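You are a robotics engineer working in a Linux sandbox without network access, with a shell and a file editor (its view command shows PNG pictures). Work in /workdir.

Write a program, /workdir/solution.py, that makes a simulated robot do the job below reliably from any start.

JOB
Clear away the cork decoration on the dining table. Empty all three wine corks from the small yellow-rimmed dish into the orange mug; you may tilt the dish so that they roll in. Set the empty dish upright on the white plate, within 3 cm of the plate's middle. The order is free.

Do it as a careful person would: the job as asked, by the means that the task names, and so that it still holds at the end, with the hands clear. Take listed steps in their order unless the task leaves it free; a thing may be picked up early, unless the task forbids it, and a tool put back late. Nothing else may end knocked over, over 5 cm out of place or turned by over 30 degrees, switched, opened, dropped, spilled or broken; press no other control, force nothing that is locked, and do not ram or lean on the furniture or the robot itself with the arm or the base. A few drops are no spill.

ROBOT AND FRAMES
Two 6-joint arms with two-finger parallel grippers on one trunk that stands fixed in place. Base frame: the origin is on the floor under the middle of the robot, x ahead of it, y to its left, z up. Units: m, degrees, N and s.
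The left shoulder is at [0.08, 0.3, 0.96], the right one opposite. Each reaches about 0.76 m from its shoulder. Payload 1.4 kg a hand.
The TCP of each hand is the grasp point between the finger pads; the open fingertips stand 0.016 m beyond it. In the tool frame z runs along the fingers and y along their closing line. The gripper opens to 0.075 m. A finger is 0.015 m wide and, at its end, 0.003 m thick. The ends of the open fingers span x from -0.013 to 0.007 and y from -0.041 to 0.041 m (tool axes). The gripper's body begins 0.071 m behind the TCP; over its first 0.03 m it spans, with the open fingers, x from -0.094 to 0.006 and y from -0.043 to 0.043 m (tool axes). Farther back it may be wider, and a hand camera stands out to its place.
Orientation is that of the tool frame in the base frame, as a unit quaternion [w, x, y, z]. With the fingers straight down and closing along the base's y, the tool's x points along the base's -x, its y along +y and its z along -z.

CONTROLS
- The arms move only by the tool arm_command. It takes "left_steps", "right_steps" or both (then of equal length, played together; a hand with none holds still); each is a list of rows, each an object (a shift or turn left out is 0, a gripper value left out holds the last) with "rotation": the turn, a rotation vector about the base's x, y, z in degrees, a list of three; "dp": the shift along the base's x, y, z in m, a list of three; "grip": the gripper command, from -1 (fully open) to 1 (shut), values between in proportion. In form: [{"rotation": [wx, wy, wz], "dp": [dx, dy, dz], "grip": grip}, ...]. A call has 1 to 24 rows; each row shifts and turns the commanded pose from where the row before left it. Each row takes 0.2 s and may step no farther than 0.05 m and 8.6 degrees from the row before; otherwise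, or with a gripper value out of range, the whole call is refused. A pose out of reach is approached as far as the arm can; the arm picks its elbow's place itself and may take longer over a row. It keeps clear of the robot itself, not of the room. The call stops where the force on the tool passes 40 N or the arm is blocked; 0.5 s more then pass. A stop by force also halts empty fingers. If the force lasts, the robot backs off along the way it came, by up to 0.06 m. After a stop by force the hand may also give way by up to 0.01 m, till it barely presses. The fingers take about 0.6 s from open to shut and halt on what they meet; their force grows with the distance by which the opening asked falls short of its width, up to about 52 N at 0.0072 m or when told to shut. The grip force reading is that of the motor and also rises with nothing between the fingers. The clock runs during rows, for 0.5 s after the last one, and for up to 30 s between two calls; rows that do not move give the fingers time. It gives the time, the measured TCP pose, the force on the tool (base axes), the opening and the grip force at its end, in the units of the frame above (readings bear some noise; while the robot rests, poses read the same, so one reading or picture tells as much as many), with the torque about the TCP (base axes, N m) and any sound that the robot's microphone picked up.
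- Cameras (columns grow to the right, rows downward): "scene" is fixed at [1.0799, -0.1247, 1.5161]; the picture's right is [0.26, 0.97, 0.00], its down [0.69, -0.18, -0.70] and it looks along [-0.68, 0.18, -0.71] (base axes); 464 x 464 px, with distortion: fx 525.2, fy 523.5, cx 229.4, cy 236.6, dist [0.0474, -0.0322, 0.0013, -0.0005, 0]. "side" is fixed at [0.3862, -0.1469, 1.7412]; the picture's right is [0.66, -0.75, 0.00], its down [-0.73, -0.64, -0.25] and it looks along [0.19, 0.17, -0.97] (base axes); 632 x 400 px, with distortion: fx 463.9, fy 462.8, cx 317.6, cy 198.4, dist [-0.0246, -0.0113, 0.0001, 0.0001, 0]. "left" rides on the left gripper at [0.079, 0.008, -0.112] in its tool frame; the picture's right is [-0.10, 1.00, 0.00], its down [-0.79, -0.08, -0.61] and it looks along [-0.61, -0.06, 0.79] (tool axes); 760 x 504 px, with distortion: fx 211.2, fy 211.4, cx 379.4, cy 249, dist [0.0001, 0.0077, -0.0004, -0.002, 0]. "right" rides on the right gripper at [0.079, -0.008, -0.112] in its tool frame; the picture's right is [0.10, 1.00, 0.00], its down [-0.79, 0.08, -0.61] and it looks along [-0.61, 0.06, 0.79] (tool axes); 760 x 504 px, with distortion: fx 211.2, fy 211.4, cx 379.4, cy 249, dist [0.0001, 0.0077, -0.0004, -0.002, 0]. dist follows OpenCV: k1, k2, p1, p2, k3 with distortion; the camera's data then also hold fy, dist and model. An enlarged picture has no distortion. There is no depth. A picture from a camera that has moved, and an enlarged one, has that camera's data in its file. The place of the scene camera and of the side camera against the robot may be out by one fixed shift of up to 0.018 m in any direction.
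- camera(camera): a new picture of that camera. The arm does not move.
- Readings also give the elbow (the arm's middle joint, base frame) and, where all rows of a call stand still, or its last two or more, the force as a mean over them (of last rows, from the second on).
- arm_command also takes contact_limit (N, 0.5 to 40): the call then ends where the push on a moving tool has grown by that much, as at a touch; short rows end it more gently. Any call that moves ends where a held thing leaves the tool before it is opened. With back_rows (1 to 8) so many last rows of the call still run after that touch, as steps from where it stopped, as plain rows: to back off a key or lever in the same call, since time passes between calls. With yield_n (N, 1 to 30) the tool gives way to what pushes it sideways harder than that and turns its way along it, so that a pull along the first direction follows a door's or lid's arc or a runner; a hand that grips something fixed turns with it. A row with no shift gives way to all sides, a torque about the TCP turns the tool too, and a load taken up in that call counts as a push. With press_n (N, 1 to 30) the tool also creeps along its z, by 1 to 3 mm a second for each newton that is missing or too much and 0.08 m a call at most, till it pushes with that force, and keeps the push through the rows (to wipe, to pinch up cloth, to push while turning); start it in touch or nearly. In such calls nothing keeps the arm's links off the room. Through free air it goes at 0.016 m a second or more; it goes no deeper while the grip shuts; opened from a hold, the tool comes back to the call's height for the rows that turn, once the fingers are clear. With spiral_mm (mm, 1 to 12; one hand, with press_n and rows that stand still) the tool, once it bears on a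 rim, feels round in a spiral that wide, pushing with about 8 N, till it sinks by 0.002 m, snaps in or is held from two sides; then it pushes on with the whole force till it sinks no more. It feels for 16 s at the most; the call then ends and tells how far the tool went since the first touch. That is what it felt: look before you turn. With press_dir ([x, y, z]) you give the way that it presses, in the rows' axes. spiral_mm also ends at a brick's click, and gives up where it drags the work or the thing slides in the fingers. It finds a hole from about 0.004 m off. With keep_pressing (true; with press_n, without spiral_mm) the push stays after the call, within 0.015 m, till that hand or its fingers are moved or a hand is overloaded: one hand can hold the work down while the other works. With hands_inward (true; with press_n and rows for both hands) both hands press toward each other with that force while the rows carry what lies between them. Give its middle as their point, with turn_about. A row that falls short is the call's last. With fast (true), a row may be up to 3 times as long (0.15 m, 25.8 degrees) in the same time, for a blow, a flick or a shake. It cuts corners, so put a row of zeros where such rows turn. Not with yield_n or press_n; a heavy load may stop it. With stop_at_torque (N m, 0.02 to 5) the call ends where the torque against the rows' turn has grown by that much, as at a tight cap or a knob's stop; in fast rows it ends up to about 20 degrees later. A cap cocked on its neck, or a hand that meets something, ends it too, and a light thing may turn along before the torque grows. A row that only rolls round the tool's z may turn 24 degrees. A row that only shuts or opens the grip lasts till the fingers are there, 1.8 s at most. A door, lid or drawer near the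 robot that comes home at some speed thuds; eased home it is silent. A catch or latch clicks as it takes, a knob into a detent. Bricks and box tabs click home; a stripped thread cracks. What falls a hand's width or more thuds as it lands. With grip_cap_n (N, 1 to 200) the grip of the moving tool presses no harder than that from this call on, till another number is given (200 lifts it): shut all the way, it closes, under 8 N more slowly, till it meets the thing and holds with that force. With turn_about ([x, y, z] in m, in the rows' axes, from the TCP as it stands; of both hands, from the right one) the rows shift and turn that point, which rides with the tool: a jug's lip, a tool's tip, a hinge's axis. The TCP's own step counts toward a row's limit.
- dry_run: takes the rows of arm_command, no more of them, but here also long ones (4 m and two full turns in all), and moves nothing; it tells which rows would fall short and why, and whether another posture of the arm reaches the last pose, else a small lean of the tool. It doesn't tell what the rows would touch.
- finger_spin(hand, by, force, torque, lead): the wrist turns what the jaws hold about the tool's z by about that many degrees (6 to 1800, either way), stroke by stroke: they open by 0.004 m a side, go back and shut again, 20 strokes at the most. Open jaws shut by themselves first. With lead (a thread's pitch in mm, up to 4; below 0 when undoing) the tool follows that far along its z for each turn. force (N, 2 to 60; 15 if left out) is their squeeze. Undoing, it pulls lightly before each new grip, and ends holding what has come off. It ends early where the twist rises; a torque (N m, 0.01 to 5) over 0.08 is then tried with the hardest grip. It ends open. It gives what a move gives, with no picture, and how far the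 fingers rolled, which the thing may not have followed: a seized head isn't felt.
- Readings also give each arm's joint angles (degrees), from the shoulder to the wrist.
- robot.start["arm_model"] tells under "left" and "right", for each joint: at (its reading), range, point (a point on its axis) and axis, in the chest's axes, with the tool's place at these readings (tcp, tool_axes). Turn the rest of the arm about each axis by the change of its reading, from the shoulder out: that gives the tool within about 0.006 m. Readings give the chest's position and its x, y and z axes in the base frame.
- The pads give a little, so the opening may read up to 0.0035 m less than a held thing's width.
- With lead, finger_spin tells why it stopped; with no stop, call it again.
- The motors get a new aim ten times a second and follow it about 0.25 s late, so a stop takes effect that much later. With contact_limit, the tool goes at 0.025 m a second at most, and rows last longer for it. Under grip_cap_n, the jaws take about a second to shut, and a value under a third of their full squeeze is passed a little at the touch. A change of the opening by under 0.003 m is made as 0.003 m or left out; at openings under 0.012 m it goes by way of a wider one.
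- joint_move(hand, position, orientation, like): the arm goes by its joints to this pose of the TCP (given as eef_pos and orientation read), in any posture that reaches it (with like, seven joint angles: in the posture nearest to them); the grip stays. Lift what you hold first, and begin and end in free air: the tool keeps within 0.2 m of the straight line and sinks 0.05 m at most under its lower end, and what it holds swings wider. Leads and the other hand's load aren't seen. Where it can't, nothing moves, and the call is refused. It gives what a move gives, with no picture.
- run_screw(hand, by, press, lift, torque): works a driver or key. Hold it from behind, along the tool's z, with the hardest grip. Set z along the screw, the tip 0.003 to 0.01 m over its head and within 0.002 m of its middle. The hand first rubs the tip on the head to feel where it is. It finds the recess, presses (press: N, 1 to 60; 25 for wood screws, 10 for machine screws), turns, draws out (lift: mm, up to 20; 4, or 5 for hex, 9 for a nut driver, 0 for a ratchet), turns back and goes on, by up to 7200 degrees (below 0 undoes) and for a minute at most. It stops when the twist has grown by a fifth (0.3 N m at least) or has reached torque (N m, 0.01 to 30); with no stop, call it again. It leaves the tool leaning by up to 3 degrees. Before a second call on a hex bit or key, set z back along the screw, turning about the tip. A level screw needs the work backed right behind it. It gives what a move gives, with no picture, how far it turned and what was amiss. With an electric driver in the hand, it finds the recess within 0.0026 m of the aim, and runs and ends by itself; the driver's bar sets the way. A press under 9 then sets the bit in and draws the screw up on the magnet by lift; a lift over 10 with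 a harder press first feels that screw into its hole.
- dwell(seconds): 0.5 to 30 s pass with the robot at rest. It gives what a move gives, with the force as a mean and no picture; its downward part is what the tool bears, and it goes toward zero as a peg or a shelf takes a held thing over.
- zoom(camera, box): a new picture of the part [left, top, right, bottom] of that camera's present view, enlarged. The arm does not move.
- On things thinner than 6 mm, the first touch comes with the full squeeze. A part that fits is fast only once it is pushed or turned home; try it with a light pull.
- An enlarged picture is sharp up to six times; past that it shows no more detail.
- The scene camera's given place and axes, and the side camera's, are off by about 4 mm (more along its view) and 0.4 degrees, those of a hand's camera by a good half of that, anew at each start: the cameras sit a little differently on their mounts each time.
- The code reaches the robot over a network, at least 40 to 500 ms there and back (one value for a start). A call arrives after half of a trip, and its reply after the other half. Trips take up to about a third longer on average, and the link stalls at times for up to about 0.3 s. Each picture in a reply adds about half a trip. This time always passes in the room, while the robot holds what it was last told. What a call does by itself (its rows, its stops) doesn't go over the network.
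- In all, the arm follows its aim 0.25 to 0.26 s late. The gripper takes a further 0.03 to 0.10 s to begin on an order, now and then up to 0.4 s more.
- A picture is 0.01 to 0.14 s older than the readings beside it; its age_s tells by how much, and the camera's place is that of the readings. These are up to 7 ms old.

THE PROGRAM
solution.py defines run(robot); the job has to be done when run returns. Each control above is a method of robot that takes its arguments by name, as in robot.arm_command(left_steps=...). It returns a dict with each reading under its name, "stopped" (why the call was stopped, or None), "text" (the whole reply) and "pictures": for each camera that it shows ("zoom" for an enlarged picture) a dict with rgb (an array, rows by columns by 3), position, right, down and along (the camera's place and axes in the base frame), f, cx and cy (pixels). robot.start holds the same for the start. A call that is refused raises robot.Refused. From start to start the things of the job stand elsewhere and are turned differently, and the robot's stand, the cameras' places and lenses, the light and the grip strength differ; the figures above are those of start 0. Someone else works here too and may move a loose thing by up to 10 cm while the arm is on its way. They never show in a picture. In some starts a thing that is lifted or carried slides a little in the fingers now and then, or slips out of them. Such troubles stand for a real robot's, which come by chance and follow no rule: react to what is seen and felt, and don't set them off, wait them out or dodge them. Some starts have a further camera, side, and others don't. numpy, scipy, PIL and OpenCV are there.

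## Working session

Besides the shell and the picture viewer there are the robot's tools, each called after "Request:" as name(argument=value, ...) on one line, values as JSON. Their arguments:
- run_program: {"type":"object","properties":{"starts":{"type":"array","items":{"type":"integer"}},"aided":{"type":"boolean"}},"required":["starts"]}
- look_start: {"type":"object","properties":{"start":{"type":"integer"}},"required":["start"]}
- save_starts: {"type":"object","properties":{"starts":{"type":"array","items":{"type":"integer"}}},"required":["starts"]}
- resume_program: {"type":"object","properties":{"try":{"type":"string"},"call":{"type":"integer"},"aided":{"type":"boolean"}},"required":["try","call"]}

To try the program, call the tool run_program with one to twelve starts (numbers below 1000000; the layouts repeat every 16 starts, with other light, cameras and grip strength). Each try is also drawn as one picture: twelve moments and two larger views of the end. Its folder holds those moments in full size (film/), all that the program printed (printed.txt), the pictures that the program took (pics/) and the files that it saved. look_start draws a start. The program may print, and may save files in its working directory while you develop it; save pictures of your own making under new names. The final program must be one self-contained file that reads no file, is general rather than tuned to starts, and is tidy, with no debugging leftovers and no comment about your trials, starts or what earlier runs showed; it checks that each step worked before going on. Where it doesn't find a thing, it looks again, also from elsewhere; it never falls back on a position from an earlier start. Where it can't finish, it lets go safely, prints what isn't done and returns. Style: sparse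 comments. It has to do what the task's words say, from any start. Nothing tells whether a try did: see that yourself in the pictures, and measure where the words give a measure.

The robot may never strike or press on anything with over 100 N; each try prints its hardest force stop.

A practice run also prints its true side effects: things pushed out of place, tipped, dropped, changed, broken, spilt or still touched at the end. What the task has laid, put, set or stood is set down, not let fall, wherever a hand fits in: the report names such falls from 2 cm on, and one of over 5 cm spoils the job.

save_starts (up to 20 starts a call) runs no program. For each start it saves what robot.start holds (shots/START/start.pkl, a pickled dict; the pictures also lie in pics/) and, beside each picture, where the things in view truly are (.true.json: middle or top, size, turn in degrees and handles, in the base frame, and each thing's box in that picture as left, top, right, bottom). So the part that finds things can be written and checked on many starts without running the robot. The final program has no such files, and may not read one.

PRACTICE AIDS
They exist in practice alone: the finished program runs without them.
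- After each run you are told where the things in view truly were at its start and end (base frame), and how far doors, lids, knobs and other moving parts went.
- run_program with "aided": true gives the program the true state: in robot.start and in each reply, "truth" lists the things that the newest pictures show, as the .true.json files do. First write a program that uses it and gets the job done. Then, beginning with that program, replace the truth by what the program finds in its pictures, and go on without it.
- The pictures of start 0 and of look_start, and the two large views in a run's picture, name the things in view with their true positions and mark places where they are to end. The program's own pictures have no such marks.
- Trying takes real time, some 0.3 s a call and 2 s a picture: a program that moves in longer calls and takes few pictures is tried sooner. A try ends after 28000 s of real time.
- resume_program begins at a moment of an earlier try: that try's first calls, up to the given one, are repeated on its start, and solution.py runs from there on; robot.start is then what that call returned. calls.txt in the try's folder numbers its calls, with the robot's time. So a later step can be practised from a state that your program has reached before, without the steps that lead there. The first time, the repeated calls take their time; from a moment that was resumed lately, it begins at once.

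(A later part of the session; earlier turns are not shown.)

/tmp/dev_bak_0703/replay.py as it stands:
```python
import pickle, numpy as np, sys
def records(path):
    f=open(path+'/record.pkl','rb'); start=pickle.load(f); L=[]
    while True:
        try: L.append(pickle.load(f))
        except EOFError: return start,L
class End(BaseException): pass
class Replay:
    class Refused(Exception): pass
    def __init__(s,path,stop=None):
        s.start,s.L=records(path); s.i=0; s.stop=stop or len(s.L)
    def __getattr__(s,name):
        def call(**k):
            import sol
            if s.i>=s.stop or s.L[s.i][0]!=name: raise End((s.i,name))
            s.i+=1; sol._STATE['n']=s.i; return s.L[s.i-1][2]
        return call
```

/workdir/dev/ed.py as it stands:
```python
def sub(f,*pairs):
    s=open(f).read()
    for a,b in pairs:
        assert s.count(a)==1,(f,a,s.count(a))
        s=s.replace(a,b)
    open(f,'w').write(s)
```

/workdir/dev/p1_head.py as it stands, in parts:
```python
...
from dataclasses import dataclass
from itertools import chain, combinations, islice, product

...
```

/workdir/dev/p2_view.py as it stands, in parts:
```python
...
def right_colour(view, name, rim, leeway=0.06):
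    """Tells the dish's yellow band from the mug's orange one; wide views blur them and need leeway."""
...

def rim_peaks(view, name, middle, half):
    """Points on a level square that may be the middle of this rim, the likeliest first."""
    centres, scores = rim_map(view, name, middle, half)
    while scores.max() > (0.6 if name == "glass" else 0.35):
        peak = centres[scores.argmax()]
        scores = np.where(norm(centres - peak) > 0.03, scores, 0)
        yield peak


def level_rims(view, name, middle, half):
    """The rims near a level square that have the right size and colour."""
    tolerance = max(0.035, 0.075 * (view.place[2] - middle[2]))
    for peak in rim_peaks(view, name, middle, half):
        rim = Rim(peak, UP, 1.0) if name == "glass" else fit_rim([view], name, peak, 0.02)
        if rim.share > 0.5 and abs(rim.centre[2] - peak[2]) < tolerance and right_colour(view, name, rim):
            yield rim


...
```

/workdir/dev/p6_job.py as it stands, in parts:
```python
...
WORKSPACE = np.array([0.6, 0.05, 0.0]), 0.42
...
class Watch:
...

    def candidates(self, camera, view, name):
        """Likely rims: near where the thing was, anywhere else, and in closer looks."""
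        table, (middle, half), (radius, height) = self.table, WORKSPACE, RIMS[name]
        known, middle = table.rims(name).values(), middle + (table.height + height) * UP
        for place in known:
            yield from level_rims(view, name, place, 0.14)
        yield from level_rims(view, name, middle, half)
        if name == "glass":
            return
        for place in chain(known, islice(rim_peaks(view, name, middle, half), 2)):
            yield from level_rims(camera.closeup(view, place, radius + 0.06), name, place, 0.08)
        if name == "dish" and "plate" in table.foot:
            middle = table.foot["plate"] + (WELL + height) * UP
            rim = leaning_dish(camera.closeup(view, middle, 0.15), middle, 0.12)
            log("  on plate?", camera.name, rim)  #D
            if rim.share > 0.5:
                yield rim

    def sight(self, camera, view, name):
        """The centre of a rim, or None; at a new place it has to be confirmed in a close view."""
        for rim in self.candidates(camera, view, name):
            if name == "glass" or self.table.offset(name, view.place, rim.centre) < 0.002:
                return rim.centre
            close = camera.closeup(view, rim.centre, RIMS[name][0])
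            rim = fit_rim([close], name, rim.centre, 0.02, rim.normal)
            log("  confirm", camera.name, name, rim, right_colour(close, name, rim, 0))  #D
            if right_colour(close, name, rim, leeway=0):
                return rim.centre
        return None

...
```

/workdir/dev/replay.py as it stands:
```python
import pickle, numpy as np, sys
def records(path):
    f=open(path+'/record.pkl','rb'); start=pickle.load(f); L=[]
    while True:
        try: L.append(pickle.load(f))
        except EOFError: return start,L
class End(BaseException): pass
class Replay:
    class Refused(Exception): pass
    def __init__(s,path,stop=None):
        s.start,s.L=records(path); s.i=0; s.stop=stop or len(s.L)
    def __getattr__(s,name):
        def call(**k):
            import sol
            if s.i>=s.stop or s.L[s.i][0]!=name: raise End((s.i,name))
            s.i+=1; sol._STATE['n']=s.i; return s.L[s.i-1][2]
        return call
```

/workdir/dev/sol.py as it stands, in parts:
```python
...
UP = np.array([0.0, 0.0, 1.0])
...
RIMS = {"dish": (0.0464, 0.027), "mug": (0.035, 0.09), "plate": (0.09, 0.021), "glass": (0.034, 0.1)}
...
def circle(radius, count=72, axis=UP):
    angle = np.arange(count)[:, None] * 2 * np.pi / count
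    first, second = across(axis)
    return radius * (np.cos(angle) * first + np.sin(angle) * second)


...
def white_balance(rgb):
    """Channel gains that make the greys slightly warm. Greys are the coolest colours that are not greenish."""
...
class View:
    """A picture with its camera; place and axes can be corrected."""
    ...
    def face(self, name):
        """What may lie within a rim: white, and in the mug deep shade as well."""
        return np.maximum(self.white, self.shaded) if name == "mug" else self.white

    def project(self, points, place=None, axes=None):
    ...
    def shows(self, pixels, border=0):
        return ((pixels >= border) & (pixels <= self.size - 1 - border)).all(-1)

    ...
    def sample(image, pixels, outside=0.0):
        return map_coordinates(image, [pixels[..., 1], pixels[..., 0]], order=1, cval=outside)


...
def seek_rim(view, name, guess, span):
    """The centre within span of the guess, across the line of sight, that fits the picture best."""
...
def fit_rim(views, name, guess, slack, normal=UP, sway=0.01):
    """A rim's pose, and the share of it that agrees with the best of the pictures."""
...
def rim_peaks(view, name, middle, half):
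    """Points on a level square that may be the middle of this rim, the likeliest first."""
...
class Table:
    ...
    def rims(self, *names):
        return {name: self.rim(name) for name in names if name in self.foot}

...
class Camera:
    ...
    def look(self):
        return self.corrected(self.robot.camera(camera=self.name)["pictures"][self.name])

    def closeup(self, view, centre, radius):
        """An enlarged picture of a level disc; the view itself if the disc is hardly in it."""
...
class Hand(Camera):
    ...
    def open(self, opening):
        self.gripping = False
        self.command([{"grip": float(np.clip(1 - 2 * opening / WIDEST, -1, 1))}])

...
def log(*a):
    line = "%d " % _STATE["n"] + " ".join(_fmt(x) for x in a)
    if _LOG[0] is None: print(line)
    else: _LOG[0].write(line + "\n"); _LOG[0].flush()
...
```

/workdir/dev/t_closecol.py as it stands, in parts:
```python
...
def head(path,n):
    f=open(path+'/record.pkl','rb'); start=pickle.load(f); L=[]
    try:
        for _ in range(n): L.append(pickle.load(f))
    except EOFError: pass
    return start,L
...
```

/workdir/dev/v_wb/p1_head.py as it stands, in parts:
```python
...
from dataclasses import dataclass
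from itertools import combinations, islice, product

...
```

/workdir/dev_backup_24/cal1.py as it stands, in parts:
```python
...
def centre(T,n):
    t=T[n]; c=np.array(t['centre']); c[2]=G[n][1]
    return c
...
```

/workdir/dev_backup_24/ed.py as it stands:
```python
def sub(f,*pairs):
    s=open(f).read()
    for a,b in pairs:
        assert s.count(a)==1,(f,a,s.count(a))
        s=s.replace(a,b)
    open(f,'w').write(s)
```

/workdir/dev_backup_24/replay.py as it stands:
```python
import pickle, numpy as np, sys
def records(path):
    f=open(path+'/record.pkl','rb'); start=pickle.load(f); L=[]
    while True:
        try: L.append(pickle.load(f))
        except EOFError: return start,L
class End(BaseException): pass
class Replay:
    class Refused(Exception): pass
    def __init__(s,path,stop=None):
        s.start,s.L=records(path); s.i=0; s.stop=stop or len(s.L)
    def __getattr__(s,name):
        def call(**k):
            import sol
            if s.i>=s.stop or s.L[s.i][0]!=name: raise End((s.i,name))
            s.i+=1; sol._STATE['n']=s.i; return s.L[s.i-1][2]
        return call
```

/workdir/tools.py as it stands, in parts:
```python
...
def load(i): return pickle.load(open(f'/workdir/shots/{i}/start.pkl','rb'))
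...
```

```bash
cd /workdir; grep -v "   go " runs/024_start48/log.txt | cut -c1-200 | head -90
```

```text
4   confirm scene plate Rim([0.6976 0.1535 0.7720] [0.0000 0.0000 1.0000] 0.9167) True
4 height 0.7510 plate
5   confirm scene dish Rim([0.5117 0.0085 0.7765] [0.0000 0.0000 1.0000] 0.8194) True
5 locate scene dish [0.5131 0.0088 0.7510]
6   confirm scene mug Rim([0.6120 -0.1980 0.8448] [0.0000 0.0000 1.0000] 0.9722) True
6 locate scene mug [0.6087 -0.1998 0.7510]
7   confirm scene plate Rim([0.6977 0.1535 0.7720] [0.0000 0.0000 1.0000] 0.9444) True
7 locate scene plate [0.6976 0.1535 0.7510]
7 locate scene glass [0.4840 0.2100 0.7510]
8 register right [-3.5 0.8962 3.3] [-7.1 -12.0 -3.4] {dish:0.62 mug:0.92 plate:0.99}
9 register left [0.2719 -3.3 0.8738] [-3.9 -15.5 9.8] {dish:0.58 mug:0.88 plate:1.00}
9 observe (dish mug plate glass) 1
10   dish view scene [2.9 0.8429 3.0] [-0.0000 0.0000 1.0000] 0.8472
11   dish view right [-0.3168 -0.9843 -1.01] [-0.0000 0.0000 1.0000] 0.9028
12   dish view left [-1.25 -0.3158 -1.5] [-0.0000 -0.0000 1.0000] 0.7639
12 corks 3 0.0028 (([0.5072 0.0125 0.7678] [-0.6878 0.7252 0.0301]) ([0.5303 -0.0084 0.7863] [-0.5921 0.5857 0.5535]) ([0.5284 0.0229 0.7714] [-0.6949 0.7177 0.0453]))
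12 plan right -1.30 [0.5283 -0.0097 0.7929] 0.0390 [36.9 55.1 56.3 48.7 1.7 -84.8]
17 register right [-3.2 0.1036 3.9] [1.44 -15.3 -1.22] {plate:1.00 dish:0.75}
24 register right [-3.2 0.1339 3.9] [0.4806 -17.1 -0.1801] {dish:0.64 plate:0.78}
33 shut 0.0218
34 drop -1.36 [0.6062 -0.2021 0.8431] [8.7 53.6 45.6 56.2 -15.7 -46.6] 0.0218
39 register right [-2.3 0.7401 3.5] [-2.2 -13.2 -3.1] {mug:0.90 plate:0.44}
47 register right [-2.3 0.5197 3.4] [-2.7 -14.5 -1.5] {mug:0.78 plate:0.54}
55 register right [-2.0 -0.0027 3.4] [-2.7 -14.4 -1.7] {mug:0.61}
55 release [1.07 0.7338 -0.3535] 0.0218
62   confirm scene mug Rim([0.4972 0.2109 0.8642] [0.0000 0.0000 1.0000] 1.00) True
62 locate scene mug [0.4732 0.2105 0.7510]
63 register right [-3.0 0.6599 2.8] [-8.4 -13.8 -8.7] {dish:0.83 plate:0.93}
64 register left [0.5979 -3.0 0.2949] [-1.7 -11.6 12.3] {plate:0.99 dish:0.76}
64 observe (dish mug plate glass) 11
65   dish view scene [1.47 -0.2593 2.3] [-0.0000 -0.0000 1.0000] 0.8194
66   dish view right [-0.3897 -1.6 -0.1775] [-0.0000 -0.0000 1.0000] 0.8750
67   dish view left [0.2891 -3.2 -1.9] [-0.0000 -0.0000 1.0000] 0.7639
67 corks 3 0.0083 (([0.5042 0.0125 0.7685] [-0.9529 0.3026 -0.0206]) ([0.5246 0.0304 0.7734] [-0.8941 0.4432 -0.0647]))
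67 plan right -5.8 [0.5226 0.0273 0.7794] 0.0560 [33.6 58.4 52.7 38.9 -12.6 -27.7]
72 register right [-3.0 -1.06 3.0] [-0.9379 -19.0 -5.9] {dish:0.96 plate:0.72}
80 register right [-3.0 -0.9184 3.4] [-2.6 -18.9 -4.3] {dish:0.78 plate:0.54}
89 shut 0.0422
90 drop -12.7 [0.4805 0.2111 0.8759] [50.5 57.8 43.8 23.4 -0.4551 -0.3187] 0.0422
95 register right [-4.3 -4.2 3.8] [-19.6 -31.1 -18.0] {mug:0.38 plate:0.51}
98 register right [-4.5 -4.2 3.8] [-23.9 -31.3 -19.8] {mug:0.38 plate:0.50}
100 register right [-4.5 -4.2 3.8] [-4.5 -13.8 -26.9] {}
100 release [8.8 11.0 0.1890] 0.0418
101 SETBACK the cork is not over the mug
106   confirm scene dish Rim([0.5187 0.0140 0.7772] [-0.0000 0.0000 1.0000] 0.9583) True
106 locate scene dish [0.5195 0.0142 0.7510]
107 register right [-4.6 -1.14 3.2] [-2.1 -25.5 -10.6] {plate:0.74}
108 register left [1.7 -2.8 0.6159] [-2.7 -12.2 14.7] {dish:0.50 plate:0.54}
108 observe (dish mug plate glass) 7
108 drop -16.0 [0.4760 0.2152 0.8769] [48.8 57.3 45.5 22.5 -16.8 -31.3] 0.0418
111 register right [-4.6 -1.14 3.2] [-2.1 -25.5 -10.6] {}
119 register right [-4.6 -1.14 3.2] [-2.1 -25.5 -10.6] {}
119 register right [-4.6 -1.14 3.2] [-2.1 -25.5 -10.6] {}
119 SETBACK the mug is not where it was
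122 register right [-4.6 -1.14 3.2] [-2.1 -25.5 -10.6] {}
123 register left [1.7 -2.8 0.6792] [-2.9 -12.5 14.8] {plate:0.54 dish:0.53}
123 observe (dish mug plate glass) 22
123 drop -17.9 [0.4805 0.2111 0.8759] [50.5 57.8 43.8 23.4 -0.4551 -0.3187] 0.0418
126 register right [-4.7 -1.5 3.5] [2.9 -25.3 -9.5] {plate:0.62}
129 register right [-4.8 -1.38 3.6] [3.8 -25.4 -10.6] {plate:0.64}
129 register right [-5.7 -0.9866 3.5] [-1.41 -15.5 -23.5] {mug:0.54}
136 register right [-5.5 -0.4104 3.5] [-2.2 -12.4 -22.3] {mug:0.60}
136 release [-0.2060 3.6 8.2] 0.0418
138 HEARD (heard: thud)
144 register right [-2.8 0.6811 3.0] [-6.2 -12.0 -11.0] {dish:1.00 plate:0.97}
145 register left [0.8293 -3.3 0.7464] [-2.3 -15.6 11.0] {plate:1.00 dish:0.88}
145 observe (dish mug plate glass) 11
146   dish view scene [1.14 0.3215 1.25] [-0.0000 -0.0000 1.0000] 0.9722
147   dish view right [-0.7427 -1.28 -0.0778] [-0.0000 -0.0000 1.0000] 0.7917
148   dish view left [-1.7 -0.3357 0.6663] [-0.0000 -0.0000 1.0000] 0.8472
148 corks 3 0.0114 (([0.5209 0.0169 0.7687] [-0.8436 0.5368 0.0126]))
148 plan left -3.9 [0.5184 0.0184 0.7750] 0.0320 [-31.6 57.0 54.4 43.5 -0.0365 0.9593]
153 register left [0.3722 -3.1 0.6094] [-0.6891 -16.9 3.5] {dish:1.00 plate:1.00}
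161 register left [0.2273 -3.0 0.3064] [-1.8 -16.3 3.9] {dish:0.79 plate:0.85}
168 shut 0.0221
169 drop -9.3 [0.4720 0.2108 0.8719] [-12.2 36.5 66.3 67.2 0.0007 0.0041] 0.0221
174 register left [0.8884 -2.7 0.3085] [-6.7 -15.6 -10.1] {mug:0.79}
181 register left [1.05 -2.7 0.3068] [-6.3 -14.6 -10.4] {mug:0.82}
187 register left [1.04 -2.5 0.3074] [-6.7 -13.8 -9.5] {mug:0.76}
187 release [-1.00 0.1255 1.08] 0.0221
189 HEARD (heard: thud)
194 register right [-2.8 0.4033 2.7] [-3.5 -7.6 -16.4] {plate:0.89 dish:0.97}
195 register left [0.9971 -3.4 1.05] [-2.8 -18.3 9.5] {plate:1.00 dish:0.93}
195 observe (dish mug plate glass) 10
196   dish view scene [-1.15 -0.2207 -0.9943] [0.0000 0.0000 1.0000] 0.9583
197   dish view right [-4.8 -6.2 4.6] [-0.0000 -0.0000 1.0000] 0.7778
198   dish view left [-2.4 0.0593 1.33] [-0.0000 -0.0000 1.0000] 0.9306
198 corks 3 0.0000 ()
198   likely [0.8003 0.0533 0.7625] 0.6428 0.6908 0.6788
198   likely [0.8108 0.0856 0.7625] 0.6404 0.6627 0.6735
```

```bash
cd /workdir; for s in 52451 86102; do echo == $s; n=$(grep -n "plan dish" runs/024_start$s/log.txt | head -1 | cut -d: -f1); tail -n +$n runs/024_start$s/log.txt | cut -c1-190 | grep -v "   go " | head -42; done
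```

```text
== 52451
122 plan dish left -0.5611 [0.4320 0.0788 0.7856] [-40.2 34.5 99.4 22.4 -11.1 66.2]
127 register left [1.14 -3.0 -0.7806] [-5.4 4.3 11.2] {dish:1.00 mug:0.96}
133 moved scene dish [0.4769 0.0675 0.7862] [0.4196 0.1201 0.7930]
133 SETBACK the dish has moved
144   confirm scene dish Rim([0.4164 0.1216 0.7862] [0.0000 -0.0000 1.0000] 1.00) True
144 locate scene dish [0.4164 0.1216 0.7592]
145 register right [1.03 -1.38 -1.02] [-11.3 16.3 12.3] {dish:0.97 mug:0.97 plate:0.88}
146 register left [1.7 -2.5 -0.4674] [-7.2 8.4 11.5] {dish:0.68 mug:0.99 plate:0.75}
146 observe (dish mug plate glass) 1
147   dish view scene [-0.1021 0.0075 -0.1208] [0.0000 -0.0000 1.0000] 1.00
148   dish view right [-0.2524 -0.3571 -0.8598] [-0.0000 -0.0000 1.0000] 0.9306
149   dish view left [-1.38 0.3823 0.9852] [-0.0000 0.0000 1.0000] 0.7083
149 corks 3 0.0000 ()
149   likely [0.7846 0.1302 0.7707] 0.6823 0.7041 0.7249
149   likely [0.7718 0.1470 0.7707] 0.6634 0.6909 0.7067
149   likely [0.8003 0.1205 0.7707] 0.6183 0.6422 0.6782
149   likely [0.8021 0.0795 0.7707] 0.6177 0.6369 0.6099
149   likely [0.7948 0.1660 0.7802] 0.6153 0.6213 0.6377
149   likely [0.8533 0.0277 0.7707] 0.5995 0.6085 0.5841
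149   likely [0.7898 0.0905 0.7707] 0.5952 0.6169 0.6045
149   likely [0.8168 0.0650 0.7707] 0.5900 0.6221 0.6173
149   likely [0.8098 0.1812 0.7707] 0.5880 0.6697 0.6854
149   likely [0.7731 0.1080 0.7707] 0.5813 0.6051 0.6147
149   likely [0.7773 0.2007 0.7707] 0.5625 0.5848 0.5746
149   likely [0.8418 0.0382 0.7707] 0.5533 0.5956 0.5779
149   likely [0.7591 0.1782 0.7707] 0.5379 0.6116 0.6353
149   likely [0.4348 0.0682 0.7707] 0.5210 0.5694 0.3684
152   stray? [0.4348 0.0692 0.7707] [0.7771 0.6293 0.0000] 0.4776 (0.4559 0.5618 0.1355)
152   likely [0.8141 0.1072 0.7707] 0.5192 0.5616 0.5782
152   likely [0.8486 0.0847 0.7707] 0.5174 0.5448 0.5648
152   likely [0.8243 0.1590 0.7707] 0.5163 0.5575 0.5440
152   likely [0.7846 0.1785 0.7707] 0.5134 0.5439 0.5663
152   likely [0.7513 0.1267 0.7707] 0.5057 0.5435 0.5707
152   likely [0.7498 0.1682 0.7707] 0.5013 0.5477 0.6156
152   likely [0.8551 0.0075 0.7707] 0.4969 0.5306 0.5697
152   likely [0.5373 0.2000 0.7707] 0.4889 0.5227 0.5195
152   likely [0.8211 0.0495 0.7707] 0.4655 0.5581 0.6187
152   likely [0.6371 0.1325 0.7707] 0.4647 0.4882 0.4923
152   likely [0.4131 0.0650 0.7707] 0.4543 0.4877 0.2228
155   stray? [0.4146 0.0655 0.7707] [0.9816 0.1908 0.0000] 0.4539 (0.4392 0.5205 0.0599)
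155   likely [0.5701 -0.0613 0.7802] 0.4501 0.4657 0.5093
155 strays 0 False
== 86102
123 plan dish left -0.7868 [0.4934 0.0116 0.7818] [-37.5 45.7 79.1 25.5 1.6 64.9]
128 register left [4.3 1.11 0.0916] [-4.0 28.4 -6.0] {dish:1.00 mug:1.00}
135 register left [4.4 1.21 -0.0209] [-3.7 27.1 -5.6] {dish:0.96}
141 shut 0.0061
150 held dish Rim([0.5409 -0.0049 0.7974] [-0.0886 -0.0027 0.9961] 0.9028) [0.0000 -6.0 -6.0] [1.08 -5.3 2.3] 0.0091
150 setting -3.4 [-3.4 -inf -4.4 -inf -9.6] [0.6546 0.1781 0.7907] [-12.3 68.5 30.2 57.5 12.1 79.7] [0.5965 0.0737 0.8187]
154 STOPPED stopped in row 4 (left hand): the held thing left the tool; the commanded pose is now the measured one
154 SETBACK left hand: stopped in row 4 (left hand): the held thing left the tool; the commanded pose is now the measured one
155 SETBACK the dish has slipped out
160   confirm scene dish Rim([0.5566 -0.0046 0.7825] [0.0000 0.0000 1.0000] 1.00) True
160 locate scene dish [0.5566 -0.0046 0.7556]
161 register right [-0.9733 1.17 2.4] [-13.4 18.6 -4.9] {dish:1.00 mug:0.97 plate:0.92}
162 register left [3.4 2.5 0.1046] [-11.5 19.4 -5.6] {dish:1.00 mug:1.00 plate:0.90}
162 observe (dish mug plate glass) 2
163   dish view scene [-0.1438 -0.6633 -0.4254] [0.0000 0.0000 1.0000] 1.00
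164   dish view right [0.3308 -0.5600 -1.45] [-0.0000 -0.0000 1.0000] 0.8056
165   dish view left [-0.6116 -1.8 -1.6] [-0.0000 0.0000 1.0000] 0.9444
165 corks 3 0.0000 ()
165   likely [0.9400 -0.0662 0.7671] 0.6773 0.7054 0.6591
165   likely [0.8422 0.0863 0.7671] 0.6626 0.6863 0.7160
165   likely [0.8892 0.0715 0.7671] 0.6573 0.6912 0.5422
165   likely [0.8527 0.0753 0.7671] 0.6438 0.6764 0.6970
165   likely [0.8605 0.0930 0.7671] 0.6160 0.6917 0.6182
165   likely [0.8280 0.1180 0.7671] 0.6117 0.6276 0.6097
165   likely [0.8930 -0.0082 0.7671] 0.5922 0.6065 0.6568
165   likely [0.8470 0.0385 0.7671] 0.5874 0.5995 0.6029
165   likely [0.8625 0.0485 0.7671] 0.5869 0.6467 0.6530
165   likely [0.8640 0.0205 0.7671] 0.5855 0.5954 0.6423
165   likely [0.8830 0.0060 0.7671] 0.5771 0.5941 0.6075
165   likely [0.8222 0.0663 0.7671] 0.5727 0.6050 0.5354
165   likely [0.9230 -0.0525 0.7671] 0.5722 0.5974 0.6146
165   likely [0.9142 -0.0317 0.7671] 0.5641 0.5819 0.6319
165   likely [0.8447 0.1353 0.7671] 0.5542 0.5936 0.5966
165   likely [0.8452 0.1100 0.7671] 0.5444 0.5677 0.5756
165   likely [0.8815 0.1130 0.7671] 0.5413 0.6333 0.6389
165   likely [0.9082 0.0540 0.7671] 0.5409 0.5924 0.6019
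165   likely [0.8902 0.0883 0.7671] 0.5379 0.6183 0.5016
165   likely [0.5520 0.0410 0.7671] 0.5222 0.5561 0.5003
165   likely [0.8255 0.0963 0.7671] 0.5172 0.6166 0.6340
165   likely [0.8102 0.0828 0.7671] 0.5133 0.5474 0.5199
165   likely [0.9385 -0.0345 0.7671] 0.5115 0.5879 0.4483
165   likely [0.5995 0.1625 0.7671] 0.5046 0.5398 0.5107
```

```bash
cd /workdir/dev; cat > t_tmp.py <<'EOF'
from t_closecol import *
from PIL import Image
s,L=head('../runs/024_start48',66)
ims=[]
for n in range(57,64):
    name,k,r=L[n-1]
    print(n,name,{a:b for a,b in k.items() if 'steps' not in a})
    if name in('zoom','camera'): ims.append(Image.fromarray(list(r['pictures'].values())[0]['rgb']))
ims.append(Image.fromarray(L[5][2]['pictures']['zoom']['rgb']))
o=Image.new('RGB',(1380,920))
for k,i in enumerate(ims[:6]): i.thumbnail((460,460)); o.paste(i,(460*(k%3),460*(k//3)))
o.save('../pics/a.png')
import sol
g=white_balance(s['pictures']['scene']['rgb'])
for n in range(57,63):
    name,k,r=L[n-1]
    if name=='camera':
        v=View(r['pictures']['scene'],g)
        for p in rim_peaks(v,'mug',np.array([0.6,0.05,0.841]),0.42):
            rim=fit_rim([v],'mug',p,0.02)
            band=v.project(rim.centre+circle(RIMS['mug'][0]+0.0018)); col=v.sample(v.tint,band)>0.1
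            print(p.round(3),rim.centre.round(3),round(rim.share,2),np.median(v.sample(v.yellow,band)[col]))
EOF
python3 t_tmp.py
```

```text
57 arm_command {}
58 arm_command {}
59 arm_command {}
60 arm_command {}
61 camera {'camera': 'scene'}
62 zoom {'camera': 'scene', 'box': [317, 247, 369, 283]}
63 camera {'camera': 'right'}
[ 0.604 -0.206  0.841] [ 0.606 -0.203  0.84 ] 0.67 0.6591581
[0.472 0.204 0.841] [0.534 0.211 0.9  ] 1.0 0.48203462
[0.556 0.018 0.841] [0.738 0.064 1.023] 0.82 0.7147777
[0.856 0.352 0.841] [1.021 0.311 1.097] 0.28 0.47227484
```

View /workdir/pics/a.png

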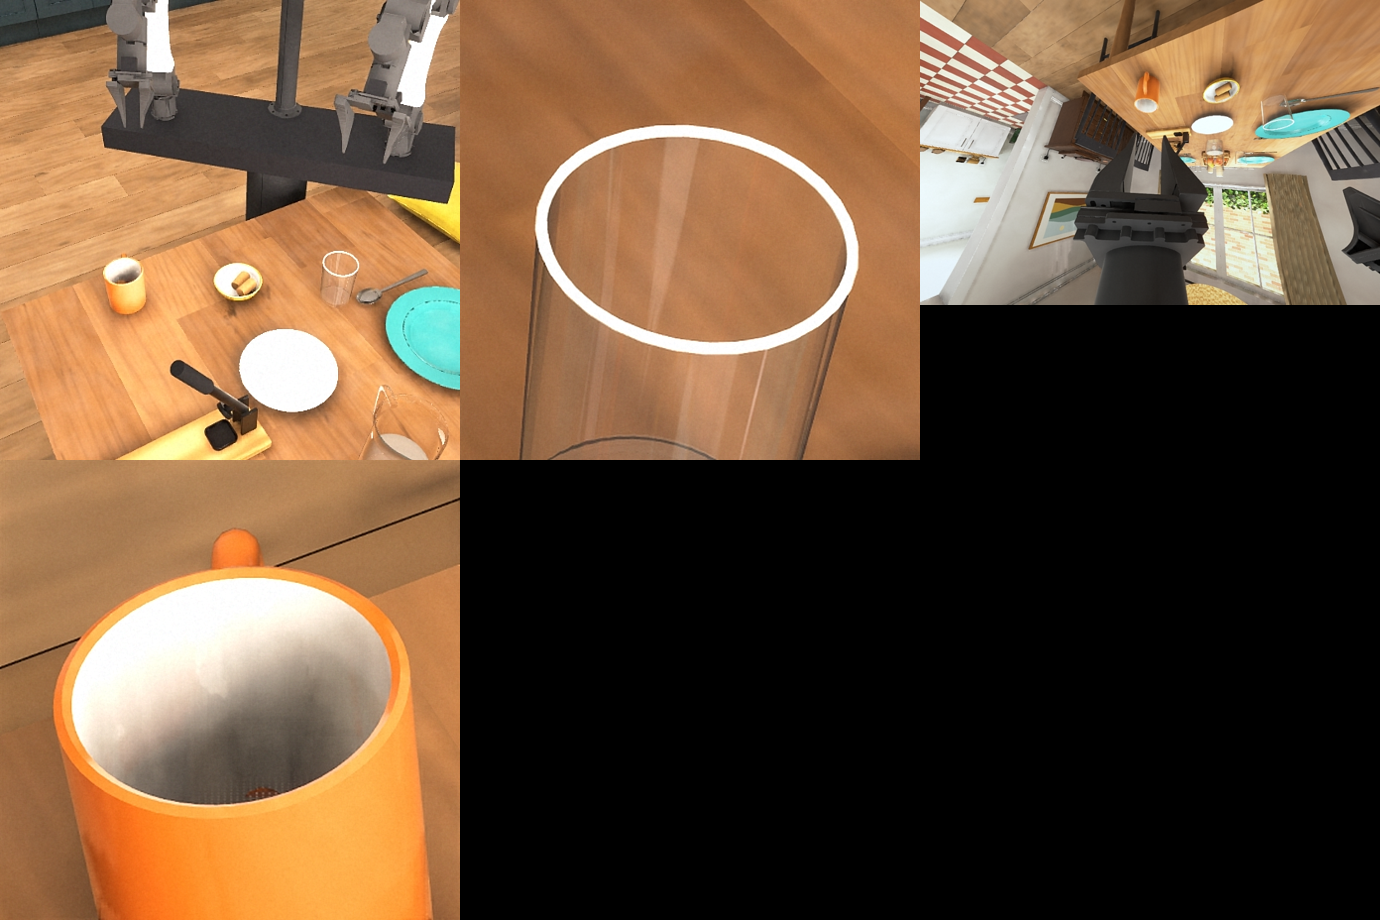

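```bash
cd /workdir/dev; cat > t_glass.py <<'EOF'
import sys,glob,re,pickle; sys.path.insert(0,'..')
import sol; from sol import *
from multiprocessing import Pool
from replay import records
sol.log=lambda *a: None
def feats(v,rim):
    R=RIMS['mug'][0]
    def ring(img,r): return v.sample(img,v.project(rim.centre+circle(r)))
    return [rim.share,ring(v.white,R-0.008).mean(),ring(v.white,R-0.012).mean(),ring(v.face('mug'),R-0.008).mean(),np.median(ring(v.tint,R+0.0018)),np.median(ring(v.tint,R-0.008))]
def one(run):
    out=[]; ev={}
    for l in open(run+'/log.txt'):
        m=re.match(r'(\d+) locate (\w+) (glass|mug) \[(.*)\]',l)
        if m: ev.setdefault(int(m[1]),[]).append((m[3],np.array(m[4].split(),float)))
    obs=[int(l.split()[0]) for l in open(run+'/log.txt') if re.match(r'\d+ observe',l)]
    start,L=records(run); foot={}; G={c:white_balance(p['rgb']) for c,p in start['pictures'].items()}
    for n,(call,k,r) in enumerate(L,1):
        for name,f in ev.get(n,[]):
            foot[name]=f
            if name=='mug' and call=='zoom':
                v=View(r['pictures']['zoom'],G[k['camera']]); c,s=seek_rim(v,'mug',f+0.09*UP,0.03)
                out.append((run,n,'close','mug',feats(v,fit_rim([v],'mug',c,0.02))))
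        if call=='camera' and any(0<=o-n<5 for o in obs) and len(foot)==2:
            v=View(r['pictures'][k['camera']],G[k['camera']])
            for name,f in foot.items():
                c=f+RIMS[name][1]*UP
                if not v.shows(v.project(c),15): continue
                c,s=seek_rim(v,'mug',c,0.05 if k['camera'] in('left','right') else 0.025)
                out.append((run,n,k['camera'],name,feats(v,fit_rim([v],'mug',c,0.02))))
    return out
if __name__=='__main__':
    runs=[p[:-11] for p in sorted(glob.glob('../runs/*/record.pkl')) if p[8:11]>='013' and '024_start48' not in p]
    with Pool(2) as p: res=sum(p.map(one,runs),[])
    pickle.dump(res,open('glass.pkl','wb'))
    np.set_printoptions(precision=2,suppress=True,linewidth=200)
    for cam in ('close','scene','side','right','left'):
        for name in ('mug','glass'):
            A=np.array([r[4] for r in res if r[2:4]==(cam,name) and r[4][0]>0.5])
            print(cam,name,len(A),'of',sum(r[2:4]==(cam,name) for r in res))
            if len(A): print(np.percentile(A,[0,3,50,97,100],axis=0).T[1:])
EOF
time python3 t_glass.py
```

```text
close mug 155 of 158
[[0.4  0.65 0.86 1.   1.  ]
 [0.36 0.61 0.89 1.   1.  ]
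 [0.41 0.65 0.86 1.   1.  ]
 [0.35 0.36 0.56 0.64 0.66]
 [0.04 0.06 0.08 0.09 0.13]]
close glass 0 of 0
scene mug 241 of 241
[[0.54 0.64 0.8  1.   1.  ]
 [0.48 0.55 0.81 1.   1.  ]
 [0.74 0.85 0.99 1.   1.  ]
 [0.25 0.28 0.37 0.45 0.47]
 [0.01 0.05 0.08 0.12 0.14]]
scene glass 238 of 241
[[0.   0.01 0.15 0.64 0.94]
 [0.   0.   0.   0.26 0.7 ]
 [0.   0.01 0.15 0.64 0.94]
 [0.11 0.19 0.28 0.31 0.37]
 [0.01 0.18 0.27 0.32 0.35]]
side mug 210 of 226
[[0.16 0.26 0.72 1.   1.  ]
 [0.01 0.09 0.72 1.   1.  ]
 [0.66 0.77 0.99 1.   1.  ]
 [0.27 0.27 0.33 0.38 0.4 ]
 [0.06 0.07 0.1  0.19 0.24]]
side glass 202 of 226
[[0.   0.   0.12 0.42 0.42]
 [0.   0.   0.08 0.38 0.38]
 [0.   0.   0.12 0.42 0.42]
 [0.23 0.24 0.3  0.36 0.37]
 [0.08 0.23 0.28 0.37 0.38]]
right mug 473 of 481
[[0.64 0.77 0.99 1.   1.  ]
 [0.54 0.75 1.   1.   1.  ]
 [0.69 0.86 1.   1.   1.  ]
 [0.23 0.26 0.34 0.46 0.5 ]
 [0.03 0.04 0.07 0.09 0.12]]
right glass 40 of 441
[[0.53 0.55 0.87 0.98 1.  ]
 [0.53 0.56 0.89 1.   1.  ]
 [0.53 0.55 0.87 0.98 1.  ]
 [0.19 0.19 0.21 0.24 0.27]
 [0.03 0.06 0.12 0.14 0.15]]
left mug 440 of 484
[[0.66 0.76 0.96 1.   1.  ]
 [0.66 0.75 1.   1.   1.  ]
 [0.77 0.82 0.97 1.   1.  ]
 [0.16 0.2  0.29 0.38 0.46]
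 [0.03 0.04 0.07 0.11 0.16]]
left glass 346 of 367
[[0.   0.   0.26 0.4  0.45]
 [0.   0.   0.2  0.39 0.43]
 [0.   0.   0.26 0.4  0.45]
 [0.15 0.19 0.25 0.29 0.3 ]
 [0.24 0.25 0.31 0.34 0.35]]
real	0m57.549s
user	1m44.184s
sys	0m5.871s
```

```bash
cd /workdir/dev; python3 - <<'EOF'
from ed import sub
sub('t_glass.py',("ring(v.white,R-0.008).mean(),ring(v.white,R-0.012).mean(),ring(v.face('mug'),R-0.008).mean(),np.median(ring(v.tint,R+0.0018)),np.median(ring(v.tint,R-0.008))",
"*[(ring(v.face('mug'),R-d)*ring(np.clip(v.tint/0.3,0,1),R+0.002)).mean() for d in (0.008,0.012)],np.median(ring(v.tint,R+0.002)-ring(v.tint,R-0.008)),np.median(ring(v.tint,R+0.002)-ring(v.tint,R-0.012))"),
("'024_start48' not in p","'024_start48' not in p"))
EOF
python3 t_glass.py; cat > t_tmp.py <<'EOF'
from t_glass import *
from PIL import Image
res=pickle.load(open('glass.pkl','rb'))
a=[r for r in res if r[2:4]==('right','glass') and r[4][0]>0.5]; print(sorted({r[0][-12:] for r in a}))
b=sorted([r for r in res if r[2:4]==('close','mug')],key=lambda r:r[4][1])[:5]
for r in b: print(r[:2],np.round(r[4],2))
s,L=records('../runs/024_start48'); v=View(L[61][2]['pictures']['zoom'],white_balance(s['pictures']['scene']['rgb']))
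print('tumbler close',np.round(feats(v,fit_rim([v],'mug',np.array([0.4972,0.2109,0.8642]),0.02)),2))
ims=[]
for r in a[:1]+a[-1:]+b[:4]:
    s,L=records(r[0]); ims.append(Image.fromarray(list(L[r[1]-1][2]['pictures'].values())[0]['rgb']))
o=Image.new('RGB',(1400,800))
for k,i in enumerate(ims[:2]): i.thumbnail((700,460)); o.paste(i,(700*k,0))
for k,i in enumerate(ims[2:]): i.thumbnail((340,340)); o.paste(i,(350*k,460))
o.save('../pics/a.png')
EOF
python3 t_tmp.py
```

```text
close mug 155 of 158
[[0.4  0.6  0.84 1.   1.  ]
 [0.37 0.57 0.85 1.   1.  ]
 [0.3  0.3  0.5  0.57 0.58]
 [0.28 0.29 0.49 0.57 0.58]]
close glass 0 of 0
scene mug 241 of 241
[[0.63 0.78 0.92 1.   1.  ]
 [0.6  0.72 0.92 0.98 1.  ]
 [0.19 0.2  0.27 0.36 0.42]
 [0.18 0.2  0.27 0.38 0.42]]
scene glass 238 of 241
[[ 0.    0.01  0.09  0.46  0.82]
 [ 0.    0.    0.    0.15  0.62]
 [-0.03 -0.02  0.01  0.07  0.26]
 [-0.11 -0.08 -0.03  0.    0.18]]
side mug 210 of 226
[[0.55 0.68 0.96 0.99 1.  ]
 [0.53 0.64 0.92 0.99 1.  ]
 [0.14 0.16 0.22 0.29 0.31]
 [0.   0.07 0.21 0.29 0.31]]
side glass 202 of 226
[[ 0.    0.    0.06  0.33  0.34]
 [ 0.    0.    0.03  0.28  0.29]
 [-0.02 -0.02  0.01  0.05  0.06]
 [-0.06 -0.04 -0.01  0.04  0.05]]
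right mug 473 of 481
[[0.66 0.81 0.9  0.97 1.  ]
 [0.51 0.78 0.91 0.97 1.  ]
 [0.17 0.2  0.27 0.39 0.44]
 [0.1  0.19 0.26 0.39 0.44]]
right glass 40 of 441
[[0.37 0.39 0.56 0.8  0.84]
 [0.38 0.4  0.59 0.7  0.84]
 [0.05 0.07 0.08 0.21 0.23]
 [0.07 0.08 0.1  0.13 0.23]]
left mug 440 of 484
[[0.44 0.62 0.81 0.94 0.99]
 [0.36 0.65 0.84 0.94 1.  ]
 [0.03 0.11 0.21 0.33 0.42]
 [0.01 0.12 0.22 0.33 0.42]]
left glass 346 of 367
[[ 0.    0.    0.02  0.09  0.11]
 [ 0.    0.    0.01  0.04  0.07]
 [-0.07 -0.06 -0.03 -0.    0.  ]
 [-0.18 -0.09 -0.04 -0.01  0.  ]]
['/013_start54', '/013_start55', '/013_start57', '/014_start55', '/014_start57', '/016_start70', '/016_start73']
('../runs/019_start1506', 248) [0.68 0.4  0.37 0.54 0.34]
('../runs/023_start48', 8) [0.31 0.55 0.26 0.42 0.18]
('../runs/014_start58', 371) [0.82 0.59 0.57 0.34 0.31]
('../runs/014_start58', 70) [0.86 0.6  0.62 0.36 0.35]
('../runs/014_start58', 428) [0.83 0.6  0.58 0.32 0.29]
tumbler close [1.   0.   0.   0.02 0.02]
```

View /workdir/pics/a.png

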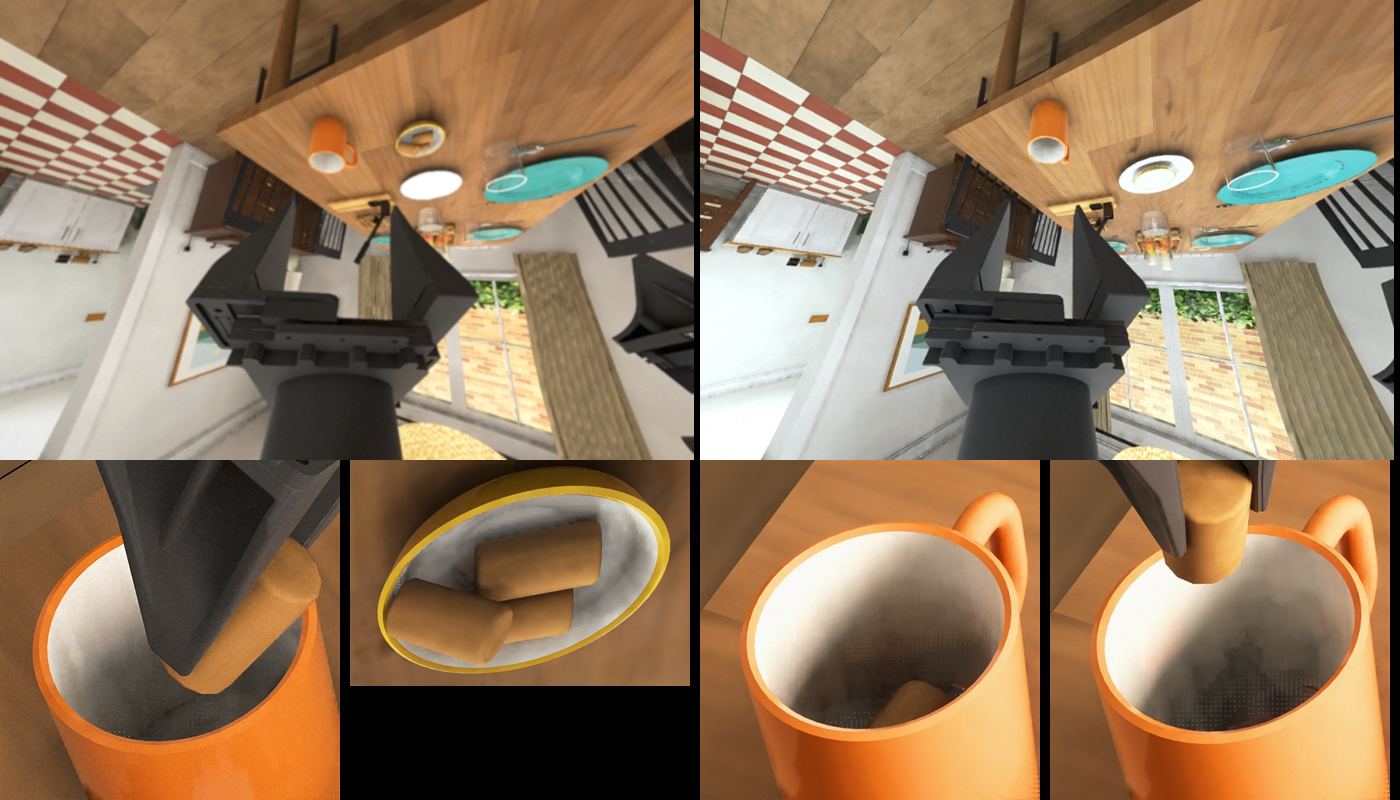

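```bash
cd /workdir/dev; python3 - <<'EOF'
from ed import sub
sub('p2_view.py',
('''def rim_peaks(view''','''def right_thing(view, name, rim, leeway=0.06):
    """The right colour, and in the mug a grey inside, which the clear glass of the same size lacks."""
    inside, band = (view.sample(view.tint, view.project(rim.centre + circle(radius))) for radius in (0.027, 0.037))
    opaque = np.median(band - np.abs(inside)) > 0.16 - leeway
    return (name != "mug" or opaque) and right_colour(view, name, rim, leeway)


def rim_peaks(view'''),
('''< tolerance and right_colour(view, name, rim):''','''< tolerance and right_thing(view, name, rim):'''),
('''have the right size and colour.''','''have the right size and look.'''))
s=open('p6_job.py').read()
a=s.index('    def candidates(self'); b=s.index('        if name == "dish" and "plate" in table.foot:')
s=s[:a]+'''    def candidates(self, camera, view, name):
        """Likely rims near where the thing was, then anywhere else; each in the view, then in closer looks."""
        table, (middle, half), (radius, height) = self.table, WORKSPACE, RIMS[name]
        middle = middle + (table.height + height) * UP
        searches = [(place, 0.14, [place]) for place in table.rims(name).values()]
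        searches.append((middle, half, islice(rim_peaks(view, name, middle, half), 2)))
        for middle, half, spots in searches:
            yield from level_rims(view, name, middle, half)
            for spot in spots if name != "glass" else ():
                yield from level_rims(camera.closeup(view, spot, radius + 0.06), name, spot, 0.08)
'''+s[b:]
open('p6_job.py','w').write(s)
sub('p6_job.py',
('''right_colour(close, name, rim, 0))  #D''','''right_thing(close, name, rim, 0))  #D'''),
('''            if right_colour(close, name, rim, leeway=0):''','''            if right_thing(close, name, rim, leeway=0):'''))
sub('p1_head.py',('import chain, combinations, islice','import combinations, islice'))
EOF
sh build.sh x; cd ..; grep -l "left the tool" runs/*/log.txt | while read f; do echo $f $(grep -c "STOPPED.*left the tool" $f) $(grep -c FAULT $f) $(grep "SETBACK the .* slipped" $f | cut -d' ' -f4 | tr '\n' ' ') $(grep DONE $f); done; grep -l "slipped" runs/*/printed.txt | tr '\n' ' '
```

```text
runs/010_start37/log.txt 1 0 cork 308 DONE 3
runs/024_start52451/log.txt 1 0 dish 270 DONE 3 True
runs/024_start86102/log.txt 1 0 dish 234 DONE 3 True
runs/010_start37/printed.txt runs/011_start42/printed.txt runs/011_start43/printed.txt runs/011_start44/printed.txt runs/011_start45/printed.txt runs/011_start46/printed.txt runs/011_start47/printed.txt runs/011_start48/printed.txt runs/011_start49/printed.txt runs/012_start42/printed.txt runs/012_start44/printed.txt runs/012_start47/printed.txt runs/012_start49/printed.txt runs/012_start50/printed.txt runs/012_start52/printed.txt runs/013_start49/printed.txt runs/013_start53/printed.txt runs/013_start54/printed.txt runs/013_start55/printed.txt runs/013_start56/printed.txt runs/013_start57/printed.txt runs/013_start58/printed.txt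 runs/013_start59/printed.txt runs/014_start55/printed.txt runs/014_start56/printed.txt runs/014_start57/printed.txt runs/014_start58/printed.txt runs/014_start60/printed.txt runs/014_start61/printed.txt runs/014_start62/printed.txt runs/014_start63/printed.txt runs/016_start70/printed.txt runs/016_start72/printed.txt runs/016_start73/printed.txt runs/016_start74/printed.txt runs/016_start75/printed.txt runs/016_start77/printed.txt runs/016_start79/printed.txt runs/016_start80/printed.txt runs/024_start52451/printed.txt runs/024_start86102/printed.txt 
```

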